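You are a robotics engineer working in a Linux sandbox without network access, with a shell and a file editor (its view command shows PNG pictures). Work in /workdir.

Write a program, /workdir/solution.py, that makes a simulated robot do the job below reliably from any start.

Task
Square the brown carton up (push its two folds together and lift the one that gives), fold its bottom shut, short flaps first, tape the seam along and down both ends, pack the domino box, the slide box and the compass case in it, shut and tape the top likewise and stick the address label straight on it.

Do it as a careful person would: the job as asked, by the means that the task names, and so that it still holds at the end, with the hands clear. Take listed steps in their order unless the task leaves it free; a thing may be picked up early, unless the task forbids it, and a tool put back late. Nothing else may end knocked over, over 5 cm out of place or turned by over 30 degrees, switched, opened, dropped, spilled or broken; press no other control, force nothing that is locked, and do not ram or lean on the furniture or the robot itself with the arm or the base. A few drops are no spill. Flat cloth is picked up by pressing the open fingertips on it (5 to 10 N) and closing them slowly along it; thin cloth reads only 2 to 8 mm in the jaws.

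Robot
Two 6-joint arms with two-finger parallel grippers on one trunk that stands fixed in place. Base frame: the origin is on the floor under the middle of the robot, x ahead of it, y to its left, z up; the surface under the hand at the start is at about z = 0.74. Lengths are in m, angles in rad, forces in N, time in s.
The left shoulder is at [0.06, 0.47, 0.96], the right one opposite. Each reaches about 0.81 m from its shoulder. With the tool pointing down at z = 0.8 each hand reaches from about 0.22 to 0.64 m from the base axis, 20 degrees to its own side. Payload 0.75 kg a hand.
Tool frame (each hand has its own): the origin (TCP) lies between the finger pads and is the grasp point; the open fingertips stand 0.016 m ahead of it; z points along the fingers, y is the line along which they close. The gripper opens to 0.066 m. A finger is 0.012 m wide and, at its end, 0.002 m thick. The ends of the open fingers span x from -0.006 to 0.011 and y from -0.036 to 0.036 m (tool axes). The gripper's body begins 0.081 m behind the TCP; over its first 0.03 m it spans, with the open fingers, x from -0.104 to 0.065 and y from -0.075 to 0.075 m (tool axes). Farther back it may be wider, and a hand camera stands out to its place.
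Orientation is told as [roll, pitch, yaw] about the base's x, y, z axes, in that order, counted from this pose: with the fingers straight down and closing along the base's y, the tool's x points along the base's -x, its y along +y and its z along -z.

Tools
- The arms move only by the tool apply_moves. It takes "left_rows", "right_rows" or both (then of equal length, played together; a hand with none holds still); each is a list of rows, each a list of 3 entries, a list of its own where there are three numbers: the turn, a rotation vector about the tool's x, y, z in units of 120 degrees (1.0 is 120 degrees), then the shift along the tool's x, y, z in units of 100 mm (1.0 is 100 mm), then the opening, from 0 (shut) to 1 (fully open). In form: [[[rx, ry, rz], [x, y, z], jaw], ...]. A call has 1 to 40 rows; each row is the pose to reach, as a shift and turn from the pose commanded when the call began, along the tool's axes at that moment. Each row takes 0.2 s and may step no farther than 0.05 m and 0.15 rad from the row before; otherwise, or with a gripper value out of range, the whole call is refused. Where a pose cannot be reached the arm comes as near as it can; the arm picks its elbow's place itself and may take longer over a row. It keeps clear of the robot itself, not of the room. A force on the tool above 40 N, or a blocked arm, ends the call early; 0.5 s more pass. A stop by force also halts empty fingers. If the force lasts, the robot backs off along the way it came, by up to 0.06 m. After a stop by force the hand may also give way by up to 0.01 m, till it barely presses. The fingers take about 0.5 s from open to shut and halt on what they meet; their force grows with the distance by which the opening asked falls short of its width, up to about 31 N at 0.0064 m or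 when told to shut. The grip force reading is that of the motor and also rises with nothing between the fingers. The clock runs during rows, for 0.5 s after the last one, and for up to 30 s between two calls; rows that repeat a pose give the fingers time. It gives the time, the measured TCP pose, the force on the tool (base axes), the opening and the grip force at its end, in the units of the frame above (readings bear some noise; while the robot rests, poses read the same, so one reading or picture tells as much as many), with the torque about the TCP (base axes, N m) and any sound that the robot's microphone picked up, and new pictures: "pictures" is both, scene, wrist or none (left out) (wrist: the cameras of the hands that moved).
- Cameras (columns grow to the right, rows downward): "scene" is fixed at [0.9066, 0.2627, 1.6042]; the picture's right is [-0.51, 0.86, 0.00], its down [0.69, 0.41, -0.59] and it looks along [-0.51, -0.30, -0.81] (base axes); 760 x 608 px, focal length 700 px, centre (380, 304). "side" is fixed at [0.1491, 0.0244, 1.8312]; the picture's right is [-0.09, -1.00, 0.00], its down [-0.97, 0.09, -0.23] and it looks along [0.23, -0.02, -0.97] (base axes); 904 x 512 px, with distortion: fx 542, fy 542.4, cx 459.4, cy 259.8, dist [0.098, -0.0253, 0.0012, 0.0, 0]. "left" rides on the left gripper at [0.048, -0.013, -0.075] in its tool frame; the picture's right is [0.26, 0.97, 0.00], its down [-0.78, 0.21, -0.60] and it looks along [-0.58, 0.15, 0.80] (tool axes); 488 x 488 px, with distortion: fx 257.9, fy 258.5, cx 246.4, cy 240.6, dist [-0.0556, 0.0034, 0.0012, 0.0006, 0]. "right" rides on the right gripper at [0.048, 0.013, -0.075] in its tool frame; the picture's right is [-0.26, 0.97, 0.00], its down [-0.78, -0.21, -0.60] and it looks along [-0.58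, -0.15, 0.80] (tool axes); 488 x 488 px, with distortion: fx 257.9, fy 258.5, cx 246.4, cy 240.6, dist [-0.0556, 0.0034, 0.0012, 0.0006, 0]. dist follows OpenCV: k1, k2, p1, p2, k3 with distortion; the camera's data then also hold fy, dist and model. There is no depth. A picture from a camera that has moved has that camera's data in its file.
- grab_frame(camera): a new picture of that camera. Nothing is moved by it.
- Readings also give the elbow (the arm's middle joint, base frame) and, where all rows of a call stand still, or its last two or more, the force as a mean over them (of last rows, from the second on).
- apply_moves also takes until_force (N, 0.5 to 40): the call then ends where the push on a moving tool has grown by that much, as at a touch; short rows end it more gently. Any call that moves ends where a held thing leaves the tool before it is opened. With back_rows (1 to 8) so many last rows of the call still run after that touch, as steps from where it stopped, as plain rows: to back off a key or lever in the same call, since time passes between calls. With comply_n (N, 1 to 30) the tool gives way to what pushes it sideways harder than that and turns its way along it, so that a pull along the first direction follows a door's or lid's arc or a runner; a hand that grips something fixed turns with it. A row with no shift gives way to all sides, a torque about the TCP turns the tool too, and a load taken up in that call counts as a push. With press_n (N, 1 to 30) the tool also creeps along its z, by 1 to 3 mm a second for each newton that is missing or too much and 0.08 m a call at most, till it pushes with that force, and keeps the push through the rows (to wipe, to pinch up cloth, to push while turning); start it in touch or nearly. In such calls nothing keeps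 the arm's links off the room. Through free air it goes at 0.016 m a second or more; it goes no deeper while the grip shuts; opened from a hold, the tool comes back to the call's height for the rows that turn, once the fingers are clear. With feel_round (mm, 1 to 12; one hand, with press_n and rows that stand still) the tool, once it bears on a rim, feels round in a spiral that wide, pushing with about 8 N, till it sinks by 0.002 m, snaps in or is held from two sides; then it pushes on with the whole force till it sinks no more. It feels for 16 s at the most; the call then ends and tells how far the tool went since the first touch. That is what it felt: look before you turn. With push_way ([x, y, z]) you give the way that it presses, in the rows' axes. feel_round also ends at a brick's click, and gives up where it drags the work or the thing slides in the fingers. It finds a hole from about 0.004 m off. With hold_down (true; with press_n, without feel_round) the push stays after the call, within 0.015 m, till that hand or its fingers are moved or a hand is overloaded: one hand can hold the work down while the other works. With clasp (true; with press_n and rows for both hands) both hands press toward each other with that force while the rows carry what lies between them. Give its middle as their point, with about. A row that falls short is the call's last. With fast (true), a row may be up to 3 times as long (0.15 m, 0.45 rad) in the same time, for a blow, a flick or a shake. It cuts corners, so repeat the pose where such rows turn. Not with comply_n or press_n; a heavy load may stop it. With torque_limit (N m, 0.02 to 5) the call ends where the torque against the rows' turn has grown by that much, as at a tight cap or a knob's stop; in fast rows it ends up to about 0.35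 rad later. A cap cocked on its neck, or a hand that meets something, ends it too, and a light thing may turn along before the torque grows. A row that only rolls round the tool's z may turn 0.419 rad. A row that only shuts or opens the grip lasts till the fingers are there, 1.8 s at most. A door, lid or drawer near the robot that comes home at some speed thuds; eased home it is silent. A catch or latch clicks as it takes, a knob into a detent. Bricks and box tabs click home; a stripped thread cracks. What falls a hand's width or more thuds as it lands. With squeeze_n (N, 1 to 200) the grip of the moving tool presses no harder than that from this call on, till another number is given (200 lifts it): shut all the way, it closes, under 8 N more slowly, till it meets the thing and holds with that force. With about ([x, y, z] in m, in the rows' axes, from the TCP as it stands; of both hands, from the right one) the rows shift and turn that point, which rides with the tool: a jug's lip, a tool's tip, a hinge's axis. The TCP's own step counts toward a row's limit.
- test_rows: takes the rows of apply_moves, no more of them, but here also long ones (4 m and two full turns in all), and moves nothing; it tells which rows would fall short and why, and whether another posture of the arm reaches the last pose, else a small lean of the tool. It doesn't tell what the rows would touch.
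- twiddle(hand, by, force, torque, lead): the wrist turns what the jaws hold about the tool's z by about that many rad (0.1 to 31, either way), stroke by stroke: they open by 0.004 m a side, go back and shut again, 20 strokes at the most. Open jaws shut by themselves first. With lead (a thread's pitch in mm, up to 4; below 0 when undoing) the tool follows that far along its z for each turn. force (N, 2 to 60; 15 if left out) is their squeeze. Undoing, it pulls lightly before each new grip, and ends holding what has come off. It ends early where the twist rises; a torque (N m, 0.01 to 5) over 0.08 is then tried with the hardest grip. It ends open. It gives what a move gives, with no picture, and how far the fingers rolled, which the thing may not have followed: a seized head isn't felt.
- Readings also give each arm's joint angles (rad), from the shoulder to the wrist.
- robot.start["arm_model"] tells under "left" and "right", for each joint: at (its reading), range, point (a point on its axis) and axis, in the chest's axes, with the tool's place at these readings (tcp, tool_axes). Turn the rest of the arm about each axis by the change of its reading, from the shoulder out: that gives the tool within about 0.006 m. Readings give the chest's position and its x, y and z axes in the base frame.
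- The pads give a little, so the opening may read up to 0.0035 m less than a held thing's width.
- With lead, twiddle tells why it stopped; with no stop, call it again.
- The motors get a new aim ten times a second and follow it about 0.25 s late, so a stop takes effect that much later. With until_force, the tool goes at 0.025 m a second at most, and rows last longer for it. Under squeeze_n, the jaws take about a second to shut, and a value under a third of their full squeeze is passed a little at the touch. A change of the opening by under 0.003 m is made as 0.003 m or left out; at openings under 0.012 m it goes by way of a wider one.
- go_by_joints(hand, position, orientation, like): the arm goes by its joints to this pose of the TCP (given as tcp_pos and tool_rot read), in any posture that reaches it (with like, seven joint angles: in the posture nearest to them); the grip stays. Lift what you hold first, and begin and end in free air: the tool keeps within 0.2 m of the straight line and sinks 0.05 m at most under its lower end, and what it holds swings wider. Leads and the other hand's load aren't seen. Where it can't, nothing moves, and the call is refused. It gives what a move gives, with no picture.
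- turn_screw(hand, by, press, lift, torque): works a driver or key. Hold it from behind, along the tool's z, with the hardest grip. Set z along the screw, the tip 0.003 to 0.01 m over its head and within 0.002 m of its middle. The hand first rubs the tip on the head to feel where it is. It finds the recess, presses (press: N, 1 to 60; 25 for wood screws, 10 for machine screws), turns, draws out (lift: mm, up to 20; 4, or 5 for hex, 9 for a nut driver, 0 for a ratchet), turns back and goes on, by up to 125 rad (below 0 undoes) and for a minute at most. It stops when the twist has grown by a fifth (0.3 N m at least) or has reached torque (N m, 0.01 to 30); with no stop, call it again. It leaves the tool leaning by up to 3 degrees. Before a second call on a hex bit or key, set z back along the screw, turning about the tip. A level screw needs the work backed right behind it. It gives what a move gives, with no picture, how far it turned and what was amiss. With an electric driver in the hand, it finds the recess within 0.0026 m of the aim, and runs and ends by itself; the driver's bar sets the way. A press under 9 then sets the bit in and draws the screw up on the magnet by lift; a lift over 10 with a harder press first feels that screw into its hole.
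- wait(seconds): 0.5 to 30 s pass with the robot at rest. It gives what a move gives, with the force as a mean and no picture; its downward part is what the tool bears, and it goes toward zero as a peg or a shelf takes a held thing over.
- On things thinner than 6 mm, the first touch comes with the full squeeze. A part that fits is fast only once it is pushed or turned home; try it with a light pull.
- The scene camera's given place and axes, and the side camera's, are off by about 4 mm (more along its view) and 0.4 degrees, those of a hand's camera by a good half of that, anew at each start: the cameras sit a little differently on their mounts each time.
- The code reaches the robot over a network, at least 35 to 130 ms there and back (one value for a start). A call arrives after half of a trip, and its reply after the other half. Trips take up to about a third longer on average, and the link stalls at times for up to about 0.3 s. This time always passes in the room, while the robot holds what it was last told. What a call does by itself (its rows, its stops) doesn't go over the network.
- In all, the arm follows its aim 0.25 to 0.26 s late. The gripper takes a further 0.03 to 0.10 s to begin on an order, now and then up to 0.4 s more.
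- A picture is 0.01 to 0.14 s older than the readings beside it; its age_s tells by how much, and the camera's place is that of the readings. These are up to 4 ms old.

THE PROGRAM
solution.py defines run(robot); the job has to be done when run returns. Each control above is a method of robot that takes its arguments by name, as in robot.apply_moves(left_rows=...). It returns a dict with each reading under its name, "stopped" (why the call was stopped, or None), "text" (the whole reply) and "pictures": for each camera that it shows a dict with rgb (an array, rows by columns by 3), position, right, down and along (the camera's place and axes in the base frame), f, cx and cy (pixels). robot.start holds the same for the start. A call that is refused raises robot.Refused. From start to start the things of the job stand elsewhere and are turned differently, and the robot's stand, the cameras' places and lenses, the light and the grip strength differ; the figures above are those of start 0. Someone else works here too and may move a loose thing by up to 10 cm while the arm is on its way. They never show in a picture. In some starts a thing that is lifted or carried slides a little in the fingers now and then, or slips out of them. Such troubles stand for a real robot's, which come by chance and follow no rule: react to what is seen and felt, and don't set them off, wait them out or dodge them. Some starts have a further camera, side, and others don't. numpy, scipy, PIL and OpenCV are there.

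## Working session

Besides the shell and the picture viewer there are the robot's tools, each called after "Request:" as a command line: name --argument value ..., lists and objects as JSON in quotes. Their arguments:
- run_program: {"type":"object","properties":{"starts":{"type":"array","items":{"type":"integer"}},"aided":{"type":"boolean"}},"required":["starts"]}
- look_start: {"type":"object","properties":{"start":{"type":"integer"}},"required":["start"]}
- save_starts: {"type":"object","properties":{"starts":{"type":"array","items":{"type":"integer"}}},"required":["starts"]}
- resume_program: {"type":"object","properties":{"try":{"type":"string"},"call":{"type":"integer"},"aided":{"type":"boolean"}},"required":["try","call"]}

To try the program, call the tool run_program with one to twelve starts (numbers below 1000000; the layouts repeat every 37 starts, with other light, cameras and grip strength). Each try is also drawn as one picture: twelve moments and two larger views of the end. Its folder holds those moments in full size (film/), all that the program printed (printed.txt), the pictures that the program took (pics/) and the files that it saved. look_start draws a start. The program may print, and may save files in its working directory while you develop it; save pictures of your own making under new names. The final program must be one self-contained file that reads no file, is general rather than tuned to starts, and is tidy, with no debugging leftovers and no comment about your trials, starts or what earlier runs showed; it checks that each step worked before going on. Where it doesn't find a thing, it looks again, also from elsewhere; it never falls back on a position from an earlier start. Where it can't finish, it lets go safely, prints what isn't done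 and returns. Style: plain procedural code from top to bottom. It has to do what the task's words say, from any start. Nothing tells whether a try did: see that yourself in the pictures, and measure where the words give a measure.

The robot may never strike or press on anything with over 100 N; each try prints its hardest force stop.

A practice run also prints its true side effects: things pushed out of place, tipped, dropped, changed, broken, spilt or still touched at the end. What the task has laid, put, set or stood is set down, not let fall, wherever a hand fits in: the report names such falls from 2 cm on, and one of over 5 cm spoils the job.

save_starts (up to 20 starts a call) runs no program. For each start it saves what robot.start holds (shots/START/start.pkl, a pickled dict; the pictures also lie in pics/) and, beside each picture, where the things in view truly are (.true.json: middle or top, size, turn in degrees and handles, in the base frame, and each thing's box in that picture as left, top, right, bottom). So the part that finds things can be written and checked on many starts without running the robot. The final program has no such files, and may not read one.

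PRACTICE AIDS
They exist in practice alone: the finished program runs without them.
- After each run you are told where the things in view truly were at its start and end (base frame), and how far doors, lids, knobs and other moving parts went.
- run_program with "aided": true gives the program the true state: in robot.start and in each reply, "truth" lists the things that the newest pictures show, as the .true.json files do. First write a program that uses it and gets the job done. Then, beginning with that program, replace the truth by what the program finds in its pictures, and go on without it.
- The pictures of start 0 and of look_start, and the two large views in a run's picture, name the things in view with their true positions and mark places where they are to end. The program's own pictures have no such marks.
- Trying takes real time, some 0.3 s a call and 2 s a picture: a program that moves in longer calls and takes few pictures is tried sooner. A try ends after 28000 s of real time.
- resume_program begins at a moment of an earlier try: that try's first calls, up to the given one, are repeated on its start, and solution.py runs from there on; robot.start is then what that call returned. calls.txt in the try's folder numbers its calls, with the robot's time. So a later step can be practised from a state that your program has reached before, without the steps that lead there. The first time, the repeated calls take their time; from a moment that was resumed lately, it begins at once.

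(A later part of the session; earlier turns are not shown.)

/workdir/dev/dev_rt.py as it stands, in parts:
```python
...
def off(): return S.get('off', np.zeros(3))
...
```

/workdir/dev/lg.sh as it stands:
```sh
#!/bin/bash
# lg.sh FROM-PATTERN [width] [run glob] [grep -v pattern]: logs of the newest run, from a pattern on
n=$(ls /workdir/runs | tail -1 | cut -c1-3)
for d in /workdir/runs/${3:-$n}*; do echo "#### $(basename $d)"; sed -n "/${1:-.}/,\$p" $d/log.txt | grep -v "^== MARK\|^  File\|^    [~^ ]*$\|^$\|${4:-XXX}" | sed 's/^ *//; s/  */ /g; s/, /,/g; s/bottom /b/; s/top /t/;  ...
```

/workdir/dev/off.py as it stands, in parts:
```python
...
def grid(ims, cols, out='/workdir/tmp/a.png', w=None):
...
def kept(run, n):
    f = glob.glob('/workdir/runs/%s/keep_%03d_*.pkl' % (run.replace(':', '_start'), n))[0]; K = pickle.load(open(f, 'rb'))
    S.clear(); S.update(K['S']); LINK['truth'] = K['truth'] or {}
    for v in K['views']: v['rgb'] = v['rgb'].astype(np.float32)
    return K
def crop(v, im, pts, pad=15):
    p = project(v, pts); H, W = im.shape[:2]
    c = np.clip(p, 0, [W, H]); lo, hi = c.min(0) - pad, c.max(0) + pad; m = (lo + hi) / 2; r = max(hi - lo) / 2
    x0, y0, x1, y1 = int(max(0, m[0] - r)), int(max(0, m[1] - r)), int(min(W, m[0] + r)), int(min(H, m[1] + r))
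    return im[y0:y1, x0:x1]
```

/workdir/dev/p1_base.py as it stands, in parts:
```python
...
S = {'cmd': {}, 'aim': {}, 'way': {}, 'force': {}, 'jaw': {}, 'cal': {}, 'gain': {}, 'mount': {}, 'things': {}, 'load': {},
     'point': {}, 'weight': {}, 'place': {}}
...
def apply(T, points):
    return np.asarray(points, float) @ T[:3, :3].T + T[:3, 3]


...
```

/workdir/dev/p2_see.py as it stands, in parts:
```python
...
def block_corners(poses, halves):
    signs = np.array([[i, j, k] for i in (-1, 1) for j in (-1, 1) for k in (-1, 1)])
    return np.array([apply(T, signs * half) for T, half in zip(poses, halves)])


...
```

```bash
cd /workdir/dev; ./lg.sh "fold_other" 130 "" "THING\|flap [0-9]" | head -90
```

```text
#### 068_start2
enter left fold_other_flaps .2 1
enter right fold_other_flaps .45 1
FIT [ .37 -.013 .864] y-87 88,-5,73,-0,-3,29,-0,-0,0 .61 113/158 114/162 14/31 19/58 err [2 1 0] dev [16 2 5]
C [.294,-.016,.864] y-88.0 T90 c87 87 b49,92,-1,104 t2,?,0,0
FIT [ .375 -.017 .864] y-88 88,49,95,-1,91,29,-0,0,-0 .64 116/154 96/140 43/67 1/16 err [2 0 0] dev [15 1 5]
enter left fold_other_flaps .47 3
C [.291,-.015,.864] y-88.0 T90 c87 87 b50,93,41,89 t3,-0,?,0
C [.297,-.015,.864] y-87.0 T90 c87 87 b24,93,52,88 t-1,-0,?,0
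FIT [ .377 -.015 .864] y-86 87,23,92,55,90,29,-0,-2,-1 .70 71/103 136/162 5/7 11/28 err [ 1 -1 1] dev [16 1 5]
C [.296,-.016,.864] y-87.0 T90 c88 88 b90,90,54,90 t1,-0,?,0
C [.297,-.017,.864] y-87.0 T90 c88 88 b90,90,28,90 t1,-0,?,0
FIT [ .378 -.016 .865] y-87 88,91,93,30,90,29,-0,-1,-0 .63 60/96 100/128 36/61 11/24 err [3 0 1] dev [16 1 5]
C [.296,-.017,.864] y-87.0 T90 c88 88 b90,90,90,90 t2,?,-2,0
FIT [ .382 -.022 .864] y-85 89,56,90,54,88,29,-1,-0,0 .71 117/148 150/178 104/144 112/192 err [3 0 0] dev [15 2 5]
FIT [ .382 -.022 .864] y-85 89,56,90,54,88,29,-1,0,0 .71 118/148 148/178 104/144 114/192 err [3 0 0] dev [16 2 5]
STEP 5 folding its bdone t=507 real 205 
enter left turn_carton .44 1
enter right turn_carton .47 1
FIT [ .382 -.022 .864] y-85 89,53,90,53,88,29,-0,-0,-0 .60 90/129 99/113 65/136 50/111 err [ 0 0 -1] dev [1 1 1]
FIT [ .361 -.014 .863] y-22 89,52,90,51,88,29,-0,1,-0 .69 83/110 102/144 158/199 54/106 err [2 2 0] dev [ 7 15 4]
STEP 6 turning it done t=541 real 36 
HELD tape gun [-67. -16.6 -11.5] lam 47.4 err(tool) [-2. .4 1.8] true lam 48.5 spread [.3 .4 .3] 48/88 72/131 117/153
enter left lay_tape .44 0
FIT [ .361 -.013 .863] y-22 88,53,89,51,88,29,2,1,-0 .64 59/69 96/145 69/92 3/29 err [2 3 0] dev [ 6 15 4]
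FIT [ .36 -.013 .864] y-22 88,90,89,89,88,29,2,1,-0 .59 61/103 113/151 36/56 3/29 err [1 3 1] dev [ 7 14 3]
enter right lay_tape .43
start kin [ -1. -131. -52.] true [ 4. -130. -49.] twist -.6 pitch 1.3 
pressed kin [ -0. -96. -43.] true [ 0. -129. -48.] twist 8.8 pitch .6 rip
up kin [ 1. -90. 5.] true [ -2. -125. 1.] twist 9.2 pitch -.3 rip
up kin [ 6. -87. -7.] true [ 2. -120. 7.] twist 9.7 pitch -.5 rip
up kin [ 13. -59. 6.] true [ 9. -79. 13.] twist 5.7 pitch -.7 rip
on tkin [ 6. -54. 3.] true [ 7. -75. 13.] twist 6.4 pitch .7 
enter left lay_tape .43 0
side kin [ 6. -52. 2.] true [ 5. -76. 13.] twist 7.3 pitch .2 
end kin [ 1. 131. -6.] true [ -6. 106. 13.] twist 8.9 pitch -1.0 rip,rip,rip,rip
over kin [ 5. 126. -17.] true [ -7. 138. -38.] twist -6.3 pitch -1.8 snap
down kin [ 10. 105. -26.] true [-28. 130. -57.] twist -10.0 pitch -8.6 rip
cut kin [ 9. 99. -37.] true [-29. 134. -57.] twist -10.5 pitch -8.9 snap
off kin [ -1. 125. 60.] true [-26. 144. 44.] twist -6.0 pitch -5.3 
FIT [ .361 -.015 .864] y-22 89,91,82,88,84,29,2,0,-0 .45 67/156 94/204 131/224 41/140 err [2 2 2] dev [ 7 14 3]
FIT [ .361 -.015 .864] y-22 89,91,82,88,84,29,2,0,-0 .45 67/156 94/204 131/224 41/140 err [2 2 2] dev [ 7 14 3]
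STEP 7 taping its bdone t=666 real 169 
enter left turn_over -.03 0
enter right turn_over .36 1
FIT [ .359 -.014 .863] y-22 88,90,81,88,83,27,1,0,1 .46 60/156 103/204 37/61 42/82 err [0 2 1] dev [ 6 14 4]
FIT [ .359 -.014 .863] y-22 88,90,81,88,83,27,1,0,1 .46 60/156 103/204 37/61 42/82 err [0 2 1] dev [ 6 14 4]
C [.432,-.015,.79] y-92.0 T90 c88 88 b90,90,90,90 t0,-0,0,0
FIT [ .36 -.014 .792] y-92 88,89,84,86,84,3,-1,1,1 .52 101/218 109/162 87/141 79/189 err [0 0 0] dev [1 1 3]
FIT [ .36 -.014 .792] y-92 88,89,84,86,84,3,-0,0,1 .53 103/219 116/162 89/141 76/187 err [0 0 0] dev [1 1 3]
STEP 8 turning it over done t=718 real 62 
enter left pack_box .11 0
FIT [ .36 -.013 .793] y-92 88,89,84,86,84,3,0,-2,1 .46 20/59 119/153 14/106 12/24 err [1 1 2] dev [1 1 3]
FIT [ .36 -.013 .793] y-92 88,89,84,86,84,3,0,-2,1 .46 20/59 119/153 14/106 12/24 err [1 1 2] dev [1 1 3]
HELD domino box [-48.4 -0. 23. ] lam -21.3 err(tool) [12.4 1.6 -1.9] spread [.7 .5 .5] 53/75
T domino box [.359,-.049,.776] y179.0 T11 [.747,.805]
C [.432,-.015,.79] y-92.0 T90 c88 88 b90,90,90,90 t0,-0,0,0
T domino box [.36,-.048,.765] y178.0 T8 [.744,.786]
C [.432,-.015,.79] y-92.0 T90 c88 88 b90,90,90,90 t0,-0,0,0
enter left pack_box .16 0
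FIT [ .361 -.012 .794] y-92 88,89,84,86,84,2,-1,-2,2 .43 9/44 111/150 9/82 8/22 err [1 2 3] dev [1 1 2]
FIT [ .361 -.012 .794] y-92 88,89,84,86,84,2,-1,-2,2 .43 9/44 111/150 9/82 8/22 err [1 2 3] dev [1 1 2]
HELD slide box [39.1 -.4 21.7] lam 21.1 err(tool) [18.5 .9 -4.1] spread [.6 .4 .4] 49/79
T slide box [.377,.02,.778] y177.0 T11 [.75,.805]
C [.432,-.015,.79] y-92.0 T90 c88 88 b90,90,90,90 t0,-0,0,0
T slide box [.378,.019,.765] y177.0 T7 [.743,.786]
C [.432,-.015,.79] y-92.0 T90 c88 88 b90,90,90,90 t0,-0,0,0
enter right pack_box .44 0
FIT [ .36 -.013 .793] y-92 88,89,84,86,84,2,-1,-2,3 .46 14/27 110/150 8/13 11/102 err [1 1 2] dev [1 1 2]
FIT [ .36 -.013 .793] y-92 88,89,84,86,84,2,-1,-2,3 .46 14/27 110/150 8/13 11/102 err [1 1 2] dev [1 1 2]
HELD compass case [-12.6 -2.6 23.2] lam -25.1 err(tool) [-1.7 -2.3 4.6] spread [.1 .2 .3] 93/119
T compass case [.378,-.014,.8] y178.0 T4 [.782,.817]
C [.432,-.015,.79] y-92.0 T90 c88 88 b90,90,?,90 t0,-0,0,0
T compass case [.379,-.014,.797] y178.0 T0 [.782,.812]
C [.432,-.015,.79] y-92.0 T90 c88 88 b90,90,?,90 t0,-0,0,0
STEP 9 packing done t=831 real 136 
FIT [ .36 -.013 .792] y-92 88,89,84,85,84,3,0,-2,2 .48 33/103 120/163 8/52 12/21 err [0 0 1] dev [1 1 2]
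FIT [ .36 -.013 .792] y-92 88,89,84,85,84,3,0,-2,2 .48 33/103 120/163 8/52 12/21 err [0 0 1] dev [1 1 2]
C [.431,-.014,.79] y-92.0 T90 c88 ? b90,90,90,90 t0,-0,-0,0
C [.433,-.011,.79] y-90.0 T90 c88 88 b90,90,90,? t0,111,-0,0
C [.433,-.011,.79] y-90.0 T90 c88 88 b?,90,90,90 t0,67,-0,0
FIT [ .36 -.013 .791] y-90 88,90,85,85,84,2,70,-0,-1 .54 90/170 114/168 81/140 91/200 err [0 0 0] dev [1 1 3]
FIT [ .36 -.013 .791] y-90 88,89,85,85,84,2,70,-0,-1 .55 91/170 116/169 83/140 94/200 err [0 0 0] dev [1 1 3]
FIT [ .36 -.012 .791] y-90 88,88,87,85,84,2,70,0,-2 .56 103/193 119/165 80/145 100/201 err [0 0 0] dev [1 1 3]
enter left fold_other_flaps .11 1
enter right fold_other_flaps .34 1
FIT [ .36 -.012 .792] y-91 87,89,87,85,85,3,70,-2,-3 .54 101/171 105/149 19/35 22/86 err [-1 1 1] dev [1 1 3]
FIT [ .36 -.012 .792] y-91 87,89,87,85,85,3,70,-2,-3 .54 101/171 105/149 19/35 22/86 err [-1 1 1] dev [1 1 3]
C [.437,-.014,.791] y-91.0 T90 c88 88 b?,90,90,90 t0,89,48,105
FIT [ .365 -.013 .793] y-92 88,89,87,85,85,2,91,49,93 .63 102/126 84/113 27/73 7/17 err [ 0 1 -1] dev [1 1 2]
```

```bash
cd /workdir/dev; ./lg.sh "STEP 10" 130 "" "THING\|flap [0-9]" | head -30; grep -n "MARK" ../runs/068_start2/log.txt | tr '\n' ' '; ls ../runs/068_start2/keep* | sed 's/.*keep_//' | tr '\n' ' '; cat off.py | head -60
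```

```text
#### 068_start2
STEP 10 folding its tdone t=976 real 221 
enter left turn_carton .44 1
enter right turn_carton .38 1
FIT [ .37 -.016 .79 ] y-88 88,89,85,85,84,53,91,54,89 .60 109/137 77/90 59/112 33/105 err [0 0 0] dev [0 1 0]
FIT [ .362 -.015 .79 ] y-23 88,89,85,85,84,51,90,54,88 .72 89/115 93/123 165/206 77/126 err [ 1 -1 -1] dev [1 1 2]
STEP 11 turning it again done t=1010 real 45 
HELD tape gun [-61.8 -16.3 18.1] lam 43.3 err(tool) [-2.3 -0. 1.8] true lam 43.0 spread [.3 .3 .2] 37/84 81/148 157/236
enter left lay_tape .34 1
FIT [ .362 -.014 .79 ] y-23 89,89,85,85,84,52,90,55,88 .66 56/75 95/116 72/101 11/44 err [ 1 0 -1] dev [1 0 2]
FIT [ .362 -.014 .79 ] y-23 89,89,85,85,84,89,90,92,88 .57 81/134 90/129 40/53 8/45 err [ 1 1 -1] dev [1 0 3]
enter right lay_tape -inf
FAIL Traceback (most recent call last):
t0 = time.time(); STEPS[k][1](); h = heard()
lay_tape()
check(q is not None,'the tape gun does not reach the seam')
raise Failed(complaint)
<run_path>.Failed: the tape gun does not reach the seam
C [.386,.057,.79] y-23.0 T90 c89 89 b?,90,90,? t90,90,90,90
43:== MARK 6 344 54:== MARK 7 369 79:== MARK 8 448 93:== MARK 9 475 137:== MARK 10 560 177:== MARK 11 639 185:== MARK 12 664 272_fit.pkl 291_fit.pkl 297_fit.pkl 307_fit.pkl 320_fit.pkl 332_fit.pkl 344_fit.pkl 352_fit.pkl 369_fit.pkl 374_gun.pkl 381_held.pkl 386_fit.pkl 392_fit.pkl 444_fit.pkl 448_tape.pkl 456_fit.pkl 475_fit.pkl 491_fit.pkl 494_held.pkl 521_fit.pkl 523_held.pkl 548_fit.pkl 551_held.pkl 567_fit.pkl 586_fit.pkl 592_fit.pkl 602_fit.pkl 615_fit.pkl 627_fit.pkl 639_fit.pkl 647_fit.pkl 664_fit.pkl 669_gun.pkl 676_held.pkl 681_fit.pkl 687_fit.pkl """offline loader of the solution parts"""
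import glob, os, pickle, json, sys
os.chdir('/workdir/dev')
for _f in sorted(glob.glob('/workdir/dev/p[0-9]*.py')) + ['/workdir/dev/dev_rt.py']:
    exec(compile(open(_f).read(), _f, 'exec'))
def log(*a, **k):
    if VERBOSE: print(*a, **k)
VERBOSE = True
def keep(*a): pass
def mark(*a): pass
def things(s):
    T = {}
    for c in ['scene', 'side', 'left', 'right']:
        f = f'/workdir/shots/{s}/pics/000_{c}.true.json'
        if os.path.exists(f):
            for t in json.load(open(f))['things']: T[t['name']] = t
    return T
def start_views(s):
    st = pickle.load(open(f'/workdir/shots/{s}/start.pkl', 'rb')); LINK['last'] = st
    S['cal'] = {n: np.zeros(18 if n in HANDS else 6) for n in st['pictures']}
    S['gain'] = {}
    return {n: view(n, p) for n, p in st['pictures'].items()}
def starts(): return sorted(int(x) for x in os.listdir('/workdir/shots'))
def grid(ims, cols, out='/workdir/tmp/a.png', w=None):
    if w: ims = [cv2.resize(i, (w, int(i.shape[0] * w / i.shape[1])), interpolation=cv2.INTER_AREA if w < i.shape[1] else cv2.INTER_CUBIC) for i in ims]
    ims = [np.clip(i,0,255) for i in ims]
    ims = [i if i.ndim == 3 else np.dstack([i] * 3) for i in ims]
    W = max(i.shape[1] for i in ims); rows = []
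    for k in range(0, len(ims), cols):
        r = ims[k:k + cols]; H = max(i.shape[0] for i in r)
        r = [cv2.copyMakeBorder(i.astype(np.uint8), 0, H - i.shape[0], 0, W - i.shape[1], 0) for i in r] + [np.zeros((H, W, 3), np.uint8)] * (cols - len(r))
        rows.append(np.hstack(r))
    cv2.imwrite(out, np.vstack(rows)[:, :, ::-1])
def draw(v, poses, outline=None, window=3):
    im = np.clip(v['rgb'],0,255).astype(np.uint8)
    body, local, outward, along, colour = (outline or carton_outline)(poses, v, window)
    P = np.einsum('nij,nj->ni', poses[body, :3, :3], local) + poses[body, :3, 3]
    O, A = (np.einsum('nij,nj->ni', poses[body, :3, :3], a) for a in (outward, along))
    if len(P):
        px, n, found, shown = find_edges(v, P, O, A, colour, window); uv = project(v, P)
        good = found & (np.linalg.norm(px - uv, axis=1) < 1.5)
        for p, g in zip(uv, good): cv2.circle(im, tuple(np.round(p * 8).astype(int).tolist()), 10, (0, 255, 0) if g else (255, 0, 255), -1, cv2.LINE_AA, 3)
    return im
def kept(run, n):
    f = glob.glob('/workdir/runs/%s/keep_%03d_*.pkl' % (run.replace(':', '_start'), n))[0]; K = pickle.load(open(f, 'rb'))
    S.clear(); S.update(K['S']); LINK['truth'] = K['truth'] or {}
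    for v in K['views']: v['rgb'] = v['rgb'].astype(np.float32)
    return K
def crop(v, im, pts, pad=15):
    p = project(v, pts); H, W = im.shape[:2]
    c = np.clip(p, 0, [W, H]); lo, hi = c.min(0) - pad, c.max(0) + pad; m = (lo + hi) / 2; r = max(hi - lo) / 2
    x0, y0, x1, y1 = int(max(0, m[0] - r)), int(max(0, m[1] - r)), int(min(W, m[0] + r)), int(min(H, m[1] + r))
    return im[y0:y1, x0:x1]
```

View /workdir/runs/068_start2/film.png

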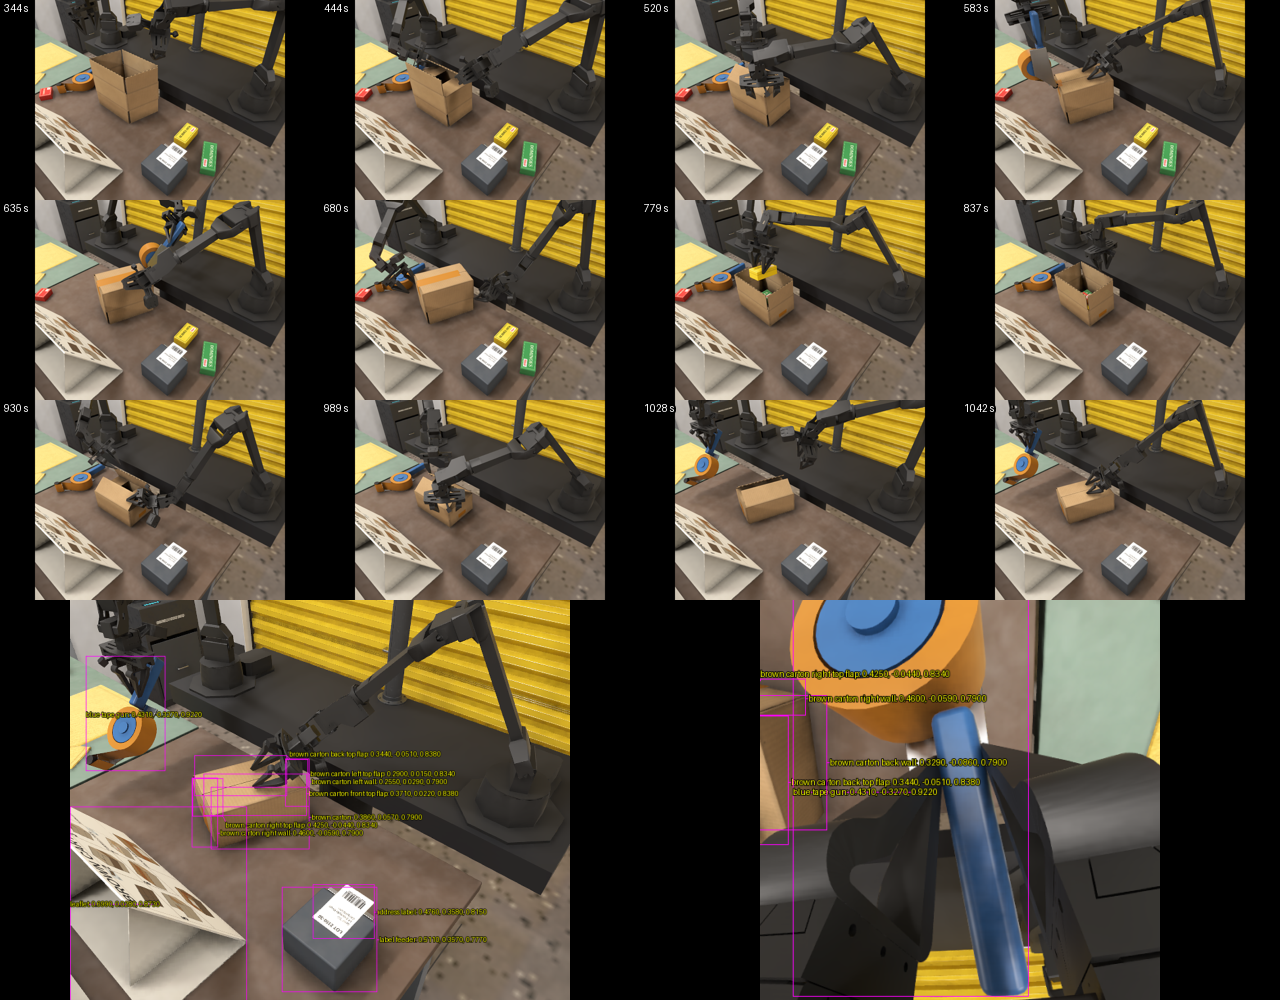

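```bash
cd /workdir/dev; cat > /tmp/t2.py <<'E'
exec(open('/workdir/dev/off.py').read())
ims=[]
K=kept('068:2',448)
for v in K['views']:
    ims.append(crop(v,np.clip(v['rgb'],0,255),block_corners(*S['things']['carton']).reshape(-1,3)))
K=kept('068:2',456)
for v in K['views'][2:]:
    ims.append(v['rgb'])
for n in (374,381,669,676):
    K=kept('068:2',n); ims.append(K['views'][-1]['rgb'])
    if n in (381,676):
        v=K['views'][1]; ims.append(crop(v,v['rgb'],apply(K['T'],[[0.12,0,0.2],[-0.1,0,-0.05]]),40))
grid(ims,4,w=380)
E
python3 /tmp/t2.py
```

```text
(no output)
```

View /workdir/tmp/a.png

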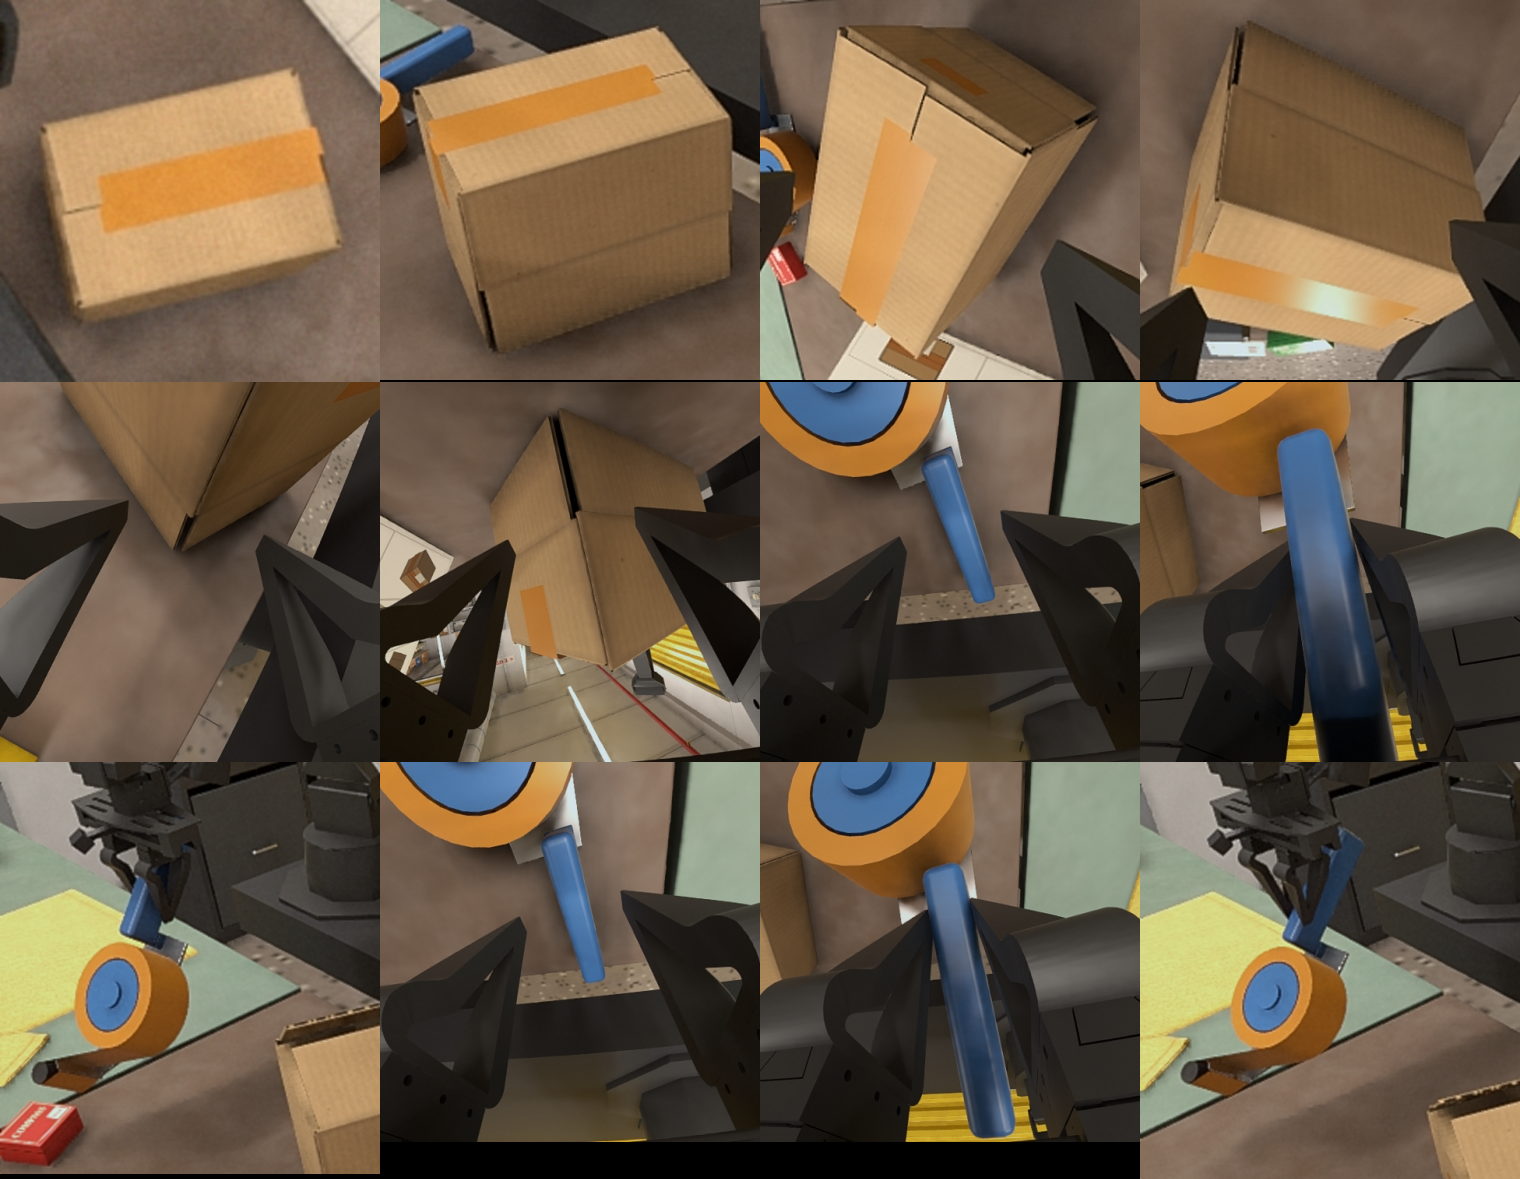

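```bash
cd /workdir/dev; ls -t old | head -60 | tr '\n' ' '; echo; for d in ../runs/0*; do n=$(cat $d/log.txt $d/printed.txt 2>/dev/null | grep -c "snap"); [ $n -gt 0 ] && echo -n "$(basename $d):$n "; done; echo; cat p2t_things.py
```

```text
h1.py p5_carton.py p4_start.py p3_plan.py p2_see.py p1_base.py x37.py x36.py x35.py x34.py x33.py x32.py x31.py x30.py x29.py x28.py x27.py x26.py x25.py x24.py x23.py t11.py x21.py x22.py t10.py t9.py x20.py x19.py x18.py x17.py x16.py x15.py x14.py x13.py x12.py x11.py x10.py x7.py x8.py x9.py x6.py x5.py t8.py t7.py x4.py x2.py t6.py x3.py t5.py x1.py t2.py t4.py t1.py t3.py servo.py calib2.py calib.py lib0.py e5.py e4.py 
037_start9:1 038_start9:1 039_start9:1 048_start9:2 051_start9:1 052_start9:1 053_start9:1 054_start9:1 058_start9:4 068_start2:2 


# -------------------------------------------------------- the other things

def tinted(low, high, least):
    """Test for a range of hues (degrees) with some saturation."""
    def colour(rgb):
        h, s, v = hsv(rgb)
        return ((h - low) % 360 < high - low) & (s > least) & (v > 0.12)
    return colour


def is_white(rgb):
    _, s, v = hsv(rgb)
    return (s < 0.17) & (v > 0.6)


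def is_slate(rgb):
    return (rgb[..., 2] > 0.93 * rgb[..., 0]) & (rgb[..., 2] > 0.9 * rgb[..., 1]) & (hsv(rgb)[2] < 0.55)


def is_table(rgb):
    r, g, b = np.moveaxis(np.log(rgb + 1), -1, 0)
    return (r - g > 0.09) & (r - g < 0.3) & (g - b > 0.07) & (g - b < 0.3)


def cuboid(middle, half, rounding=0.0):
    """Corners of a block whose edges may be rounded."""
    ways = np.array([unit(np.array(w) + 1e-9) for w in np.ndindex(3, 3, 3) if max(w) == 2]) if rounding else np.zeros((1, 3))
    signs = np.array(list(np.ndindex(2, 2, 2))) * 2 - 1
    return (middle + signs[:, None] * (np.subtract(half, rounding) + rounding * ways)).reshape(-1, 3)


def drum(x, y, radius, low, high):
    return np.array([[x + radius * np.cos(a), y + radius * np.sin(a), z] for a in np.radians(np.arange(0, 360, 10)) for z in (low, high)])


def printed(colour):
    return lambda rgb: colour(rgb) | is_white(rgb)


BOXES = {'domino box': (np.array([0.0625, 0.026, 0.018]), tinted(85, 165, 0.35)),
         'slide box': (np.array([0.05, 0.0275, 0.018]), tinted(41, 70, 0.45)),
         'compass case': (np.array([0.035, 0.028, 0.015]), tinted(335, 374, 0.3))}
is_blue, is_tape = tinted(195, 240, 0.3), tinted(18, 44, 0.58)
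LABEL = np.array([0.031, 0.0475, 0.0001])

# Each thing: the height of its origin over the table, its coloured solids, and the blocks to keep off.
# The gun's x runs from its handle to its roller, the label's y into its feeder.
KINDS = {name: (half[2], [(cuboid(0, half), colour)], [(np.eye(4), half)]) for name, (half, colour) in BOXES.items()}
KINDS['tape gun'] = (0.029, [(drum(0.036, 0.0085, 0.054, -0.024, 0.024), is_tape), (drum(0.036, 0.0085, 0.036, 0, 0.025), is_blue),
                             (cuboid([-0.093, -0.017, 0], [0.06, 0.011, 0.016], 0.006), is_blue)],
                     [(pose([0.036, 0.0085, 0], rot(Z, a)), np.array([0.054, 0.0224, 0.029])) for a in (0, 45, 90, 135)]
                     + [(pose([-0.085, -0.017, -0.006]), np.array([0.07, 0.012, 0.023])),
                        (pose([0.115, -0.035, 0]), np.array([0.04, 0.028, 0.029]))])
KINDS['label'] = (0.075, [(cuboid(0, LABEL), is_white), (cuboid([0, 0.037, -0.0375], [0.06, 0.055, 0.0365]), is_slate)],
                  [(pose([0, 0.035, -0.0375]), np.array([0.06, 0.059, 0.0375])), (np.eye(4), LABEL)])


def enters(eye, points, hull):
    """Whether the rays to the points go through a convex solid on their way."""
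    start, slope = hull.equations[:, :3] @ eye + hull.equations[:, 3], (points - eye) @ hull.equations[:, :3].T
    share = -start / np.where(np.abs(slope) < 1e-12, 1e-12, slope)
    return np.where(slope < 0, share, 0).max(1) < np.where(slope >= 0, share, 0.985).min(1).clip(max=0.985)


def silhouette(parts):
    """The outline function of a body that is made of convex solids."""
    hulls = [ConvexHull(corners) for corners, _ in parts]

    def outline(poses, v, window):
        eye, found = apply(inv(poses[0]), v['T'][:3, 3]), []
        for k, hull in enumerate(hulls):
            facing = hull.equations[:, :3] @ eye + hull.equations[:, 3] > 0
            for face, side in zip(*np.nonzero(facing[:, None] & ~facing[hull.neighbors])):
                a, b = hull.points[np.delete(hull.simplices[face], side)]
                count = int(np.linalg.norm(b - a) / max(0.002, 3 * np.linalg.norm(a - eye) / v['f'][0]) + 0.6)
                out = unit(np.cross(b - a, a - eye))
                out *= np.sign(out @ (a - hull.points.mean(0)))
                found += [np.r_[k, a + (i + 0.5) / count * (b - a), out, unit(b - a)] for i in range(count)]
        kind, local, outward, along = np.split(np.reshape(found, (-1, 10)), [1, 4, 7], 1)
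        points = apply(poses[0], local)
        keep = inside(v, project(v, points), 2) & ((points - v['T'][:3, 3]) @ v['T'][:3, 2] > 0.01) & ~behind_arms(v, points)
        for k, hull in enumerate(hulls):
            keep &= (kind[:, 0] == k) | ~enters(eye, local, hull)
        if 'carton' in S['things']:
            keep &= hits(v['T'][:3, 3], points, *S['things']['carton']).min(1) > 1

        def colour(rgb):
            return np.choose(kind[keep].astype(int), [test(rgb) for _, test in parts])

        return np.zeros(keep.sum(), int), local[keep], outward[keep], along[keep], colour

    return outline


def note_thing(name, T):
    S['place'][name] = T
    S['things'][name] = ([T @ P for P, _ in KINDS[name][2]], [half for _, half in KINDS[name][2]])


def fit_thing(name, views, centre, reach):
    """Look for a thing within reach of a place on the table; gives its pose, or None."""
    height, parts, _ = KINDS[name]
    layers = [(v, colour_votes(v, colour), [corners + height * Z for corners, own in parts if own is colour])
              for v in views for colour in dict.fromkeys(colour for _, colour in parts)]
    yaws = np.radians(np.arange(0, 180 if name in BOXES else 360, 12))
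    x, y, yaw, _ = search(layers, centre, reach, yaws, 0.006)
    x, y, yaw, _ = search(layers, np.array([x, y]), 0.015, yaw + np.radians(np.arange(-12, 13, 3)), 0.003)
    return sharpen(name, views, planar(x, y, yaw, TABLE + height))


def sharpen(name, views, T):
    """Fit a thing on the table to its edges; gives its pose, or None if they aren't there."""
    parts = KINDS[name][1]
    place, spread, counts = refine(views, lambda x: planar(*x, T[2, 3])[None], silhouette(parts[:1] if name == 'label' else parts),
                                   [*T[:2, 3], yaw_of(T)], [0.01, 0.01, 0.15], [10, 5, 4, 3])
    report_thing(name, views, place, spread, counts)  # DEV
    found, shown = counts.T
    if spread[:2].max() < 0.002 and np.any((found > 20) & (found > 0.45 * shown)):
        return planar(*place, T[2, 3])
```

```bash
cd /workdir/dev; ls ../runs/058_start9/ | head -20 | tr '\n' ' '; grep -l "def tape\|snap\|roller" old/*.py | tr '\n' ' '; echo; cat old/x33.py | head -5; grep -n "def tape_seam\|def lay_tape\|def tape" old/*.py; grep -v "^ *C \|^ *T " ../runs/058_start9/log.txt | grep -i "true\|snap" | cut -c1-170 | head -50
```

```text
calls.txt film film.png keep_542_fit.pkl log.txt mark_cut.pkl mark_gun.pkl mark_half.pkl mark_turned.pkl pics printed.txt raw.pkl solution.py old/h1.py old/x19.py old/x20.py old/x24.py old/x25.py old/x27.py old/x28.py old/x29.py old/x5.py old/x6.py 
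def experiment(robot):
    LINK['quiet'] = 2
    turn_carton(planar(0.37, -0.03, np.radians(157 - 90), deck()[2, 3]), 5)
    find_carton(); park('left'); move(jaws={'right': 1}); mark('turned')
    gun = planar(0.455, -0.299, np.radians(9), 0.769)
old/h1.py:287:def tape_seam():
     roller kin [  -2. -130.  -47.] true [  11. -129.  -50.] twist 0.4 pitch 2.5 lean -5 push [ 0.5 -0.4  1.8]
     roller kin [ -0. -98. -50.] true [  12. -125.  -59.] twist 8.1 pitch 2.7 lean 2 push [ 3.3  5.4 -3.8]
     roller kin [ -2. -97.  -1.] true [  10. -125.  -10.] twist 8.3 pitch 2.5 lean 4 push [ 2.9  5.5 -5. ]
          snap, rip, rip
     roller kin [  1. -96. -13.] true [  12. -125.   -7.] twist 8.1 pitch 2.5 lean 34 push [-2.5  7.7 10.8]
     roller kin [ 16. -62.   8.] true [ 24. -83.  13.] twist 6.2 pitch 1.4 lean 33 push [ 1.1  0.2 -2.9]
     roller kin [  9. -58.   5.] true [ 22. -82.  13.] twist 7.3 pitch 2.5 lean 39 push [ -2.4   0.1 -10.8]
     roller kin [  7. -58.   5.] true [ 21. -81.  13.] twist 6.9 pitch 2.7 lean 40 push [-0.8  0.2 -3. ]
     roller kin [  7. -58.   5.] true [ 21. -80.  12.] twist 6.3 pitch 2.6 lean 39 push [-0.8  0.3 -3.2]
     roller kin [  2. 112.   9.] true [ 18. 100.  12.] twist 3.5 pitch 3.8 lean 50 push [-0.3  0.7 -2.5]
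          snap, rip, rip, rip, snap, rip
     roller kin [  2. 126.   4.] true [ 17. 107.  13.] twist 6.1 pitch 3.5 lean 52 push [-1.6  1.1 -6.6]
     roller kin [ -3. 137.   8.] true [  8. 136.   1.] twist -1.3 pitch 2.5 lean 53 push [3.9 0.4 1.1]
     roller kin [  5. 136. -15.] true [ 16. 131. -19.] twist -0.4 pitch 2.2 lean 62 push [3.3 0.6 1. ]
     roller kin [  5. 130. -20.] true [ 17. 127. -26.] twist -0.7 pitch 2.7 lean 62 push [ 3.2 -1.1  0. ]
     roller kin [  7. 118.  -5.] true [ 10. 127. -27.] twist -6.5 pitch 0.4 lean 59 push [ 4.5 -8.2 -0.7]
     roller kin [  8. 117. -30.] true [  7. 128. -56.] twist -7.6 pitch -0.8 lean 59 push [ 6.2 -8.2 -2. ]
          rip, snap, rip
     roller kin [  9. 113. -36.] true [  6. 128. -59.] twist -7.2 pitch -0.8 lean 50 push [ 2.4 -5.3 -2.6]
     roller kin [  9. 110. -38.] true [  8. 128. -59.] twist -7.3 pitch -0.7 lean 44 push [ 2.4 -5.1 -2.9]
     roller kin [ 10. 111. -39.] true [  8. 130. -59.] twist -7.2 pitch -0.6 lean 38 push [ 1.6 -5.1 -3.5]
          snap
     roller kin [ -1. 132. -44.] true [ -1. 148. -62.] twist -6.1 pitch -0.5 lean 36 push [ 0.6  0.2 -0.5]
     roller kin [-2. 34. 97.] true [-2. 46. 80.] twist -5.2 pitch -0.5 lean 45 push [1.2 0.2 0.8]
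```

```bash
cd /workdir/dev; ls ../runs/068_start2/pics/*.png | sed 's/.*\///' | tr '\n' ' ' | grep -o "4[2-9][0-9]_[a-z]*" | tr '\n' ' '; echo; sed -n '287,330p' old/h1.py | cut -c1-200
```

```text
421_side 422_scene 423_left 424_right 427_side 428_scene 429_left 430_right 433_scene 436_scene 438_scene 440_scene 442_scene 444_scene 445_left 451_scene 453_scene 457_scene 460_scene 463_scene 466_scene 474_side 475_scene 476_right 479_side 480_scene 481_left 482_right 483_side 484_scene 485_left 486_right 487_side 488_scene 491_side 492_scene 493_left 494_right 
def tape_seam():
    G = S['G']; D = deck(); t = D[:3, 1]; near = flap_of(-D[:3, 0]); far = flap_of(D[:3, 0])
    def at(s, z, L, tw=6, x=0): return gun_at(apply(D, [x, s, z]), t, L) @ pose(G[:3, 3], rot(Z, -tw) @ G[:3, :3])
    def see(*c): look('scene', *c); true_roller(G); log('         ', heard())
    def side(x, s, az, z=0): return D @ tip([x, s, z + 0.003], rot(Z, az) @ frame(rot(Y, 52) @ -Z, Y))
    F = 6.5; e = 0.114; r = 0.0125 - 0.002
    q, path = best('left', [[hold_flaps(0.01, z, 55, -1) for z in (0.07, 0.03, 0)]], obstacles(['carton']), 1)
    travel('left', q[0], 1, 0.008); move(left=path[1:], step=0.008); move(forces={'left': -20 * Z}, rows=4); peek(); set_flap(near, 90); set_flap(far, 90)
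    q, path = best('right', [[at(-0.15, 0.03, 12), at(-0.15, -0.05, 0), at(-0.11, 0, 10), at(-0.1, 0, 40), at(0, 0, 45), at(0.12, 0, 55), at(0.135, -0.012, 63), at(0.12, -0.05, 60)]], FURN(), 0.3); lo
    travel('right', q[0], None, 0.012); move(right=at(-0.15, -0.05, 0), step=0.012); see()
    move(right=at(-e - r, -0.05, 2), step=0.006); move(forces={'right': F * t}, rows=5); see()
    move(right=at(-e - r, 0.002, 4), step=0.005); see()
    for s, z, L, fs, fz in ((-0.124, 0.004, 35, 6, 0), (-0.12, 0.018, 37, 5.5, 0), (-0.09, r, 38, 2, -7)):
        move(right=at(s, z, L), forces={'right': fs * t + fz * Z}, step=0.004, angle=0.05); see()
    move(left=hold_flaps(0.08, 0, 55, -1), right=at(-0.03, r, 42), forces={'left': -10 * Z}, step=0.008); see('left')
    move(left=shifted(aimed('left'), 0.025 * Z), forces={'left': 0 * Z}, rows=4)
    way = [S['aim']['left']]
    for T in (side(0.045, 0.09, 75, 0.025), side(0.058, 0.07, 30, 0.025), side(0.058, 0.03, 0, 0.025)): way.append(nearest('left', T, way[-1]))
    log(np.degrees(way).round())
    swing({'left': way[1:]}, {'left': 0}); move(left=side(0.058, 0.03, 0), step=0.008)
    move(forces={'left': -20 * Z}, rows=4); see('left')
    move(jaws={'right': 0}); mark('half')
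    move(right=at(0.105, r, 50), step=0.006); see()
    move(right=at(0.120, r - 0.002, 50), forces={'right': -5 * Z}, step=0.003); see()
    move(right=at(0.135, 0.010, 55, 0), forces={'right': 0 * Z}, step=0.004, rows=4); see()
    move(right=at(0.135, -0.012, 63, 0, 0.008), step=0.005, angle=0.05); see()
    move(right=at(e + r, -0.012, 63, 0, 0.008), step=0.004); see(); move(right=at(e + r, -0.014, 60, -5.5, 0.012), forces={'right': -F * t}, rows=6); see()
    move(right=at(e + r, -0.05, 60, -5.5, 0.012), step=0.005); see('left')
    for L in (50, 44, 38): move(right=at(e + r + (60 - L) * 0.0002, -0.05, L, -5.5, 0.012), forces={'right': -4 * t}, step=0.004, angle=0.04); see()
    move(right=at(0.15, -0.05, 36, -5.5), forces={'right': 0 * Z}, step=0.005); see()
    move(right=at(0.14, 0.05, 45, -5.5), step=0.008); move(right=at(0.05, 0.09, 45, -5.5)); see('side'); show('carton')
    move(left=shifted(aimed('left'), 0.04 * Z), forces={'left': 0 * Z}, rows=4)
    move(jaws={'right': 0}); mark('cut')
```

```bash
cd /workdir/dev; P=../runs/068_start2/pics; python3 - <<'E'
import cv2,numpy as np,glob
P='/workdir/runs/068_start2/pics/'
ims=[]
for n in (436,438,440,442,444,453,457,460,463):
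    im=cv2.imread(P+'%d_scene.png'%n)[40:260,130:390]; ims.append(cv2.resize(im,None,fx=1.9,fy=1.9,interpolation=cv2.INTER_CUBIC))
cv2.imwrite('/workdir/tmp/a.png',np.vstack([np.hstack(ims[i:i+3]) for i in (0,3,6)]))
E
```

```text
(no output)
```

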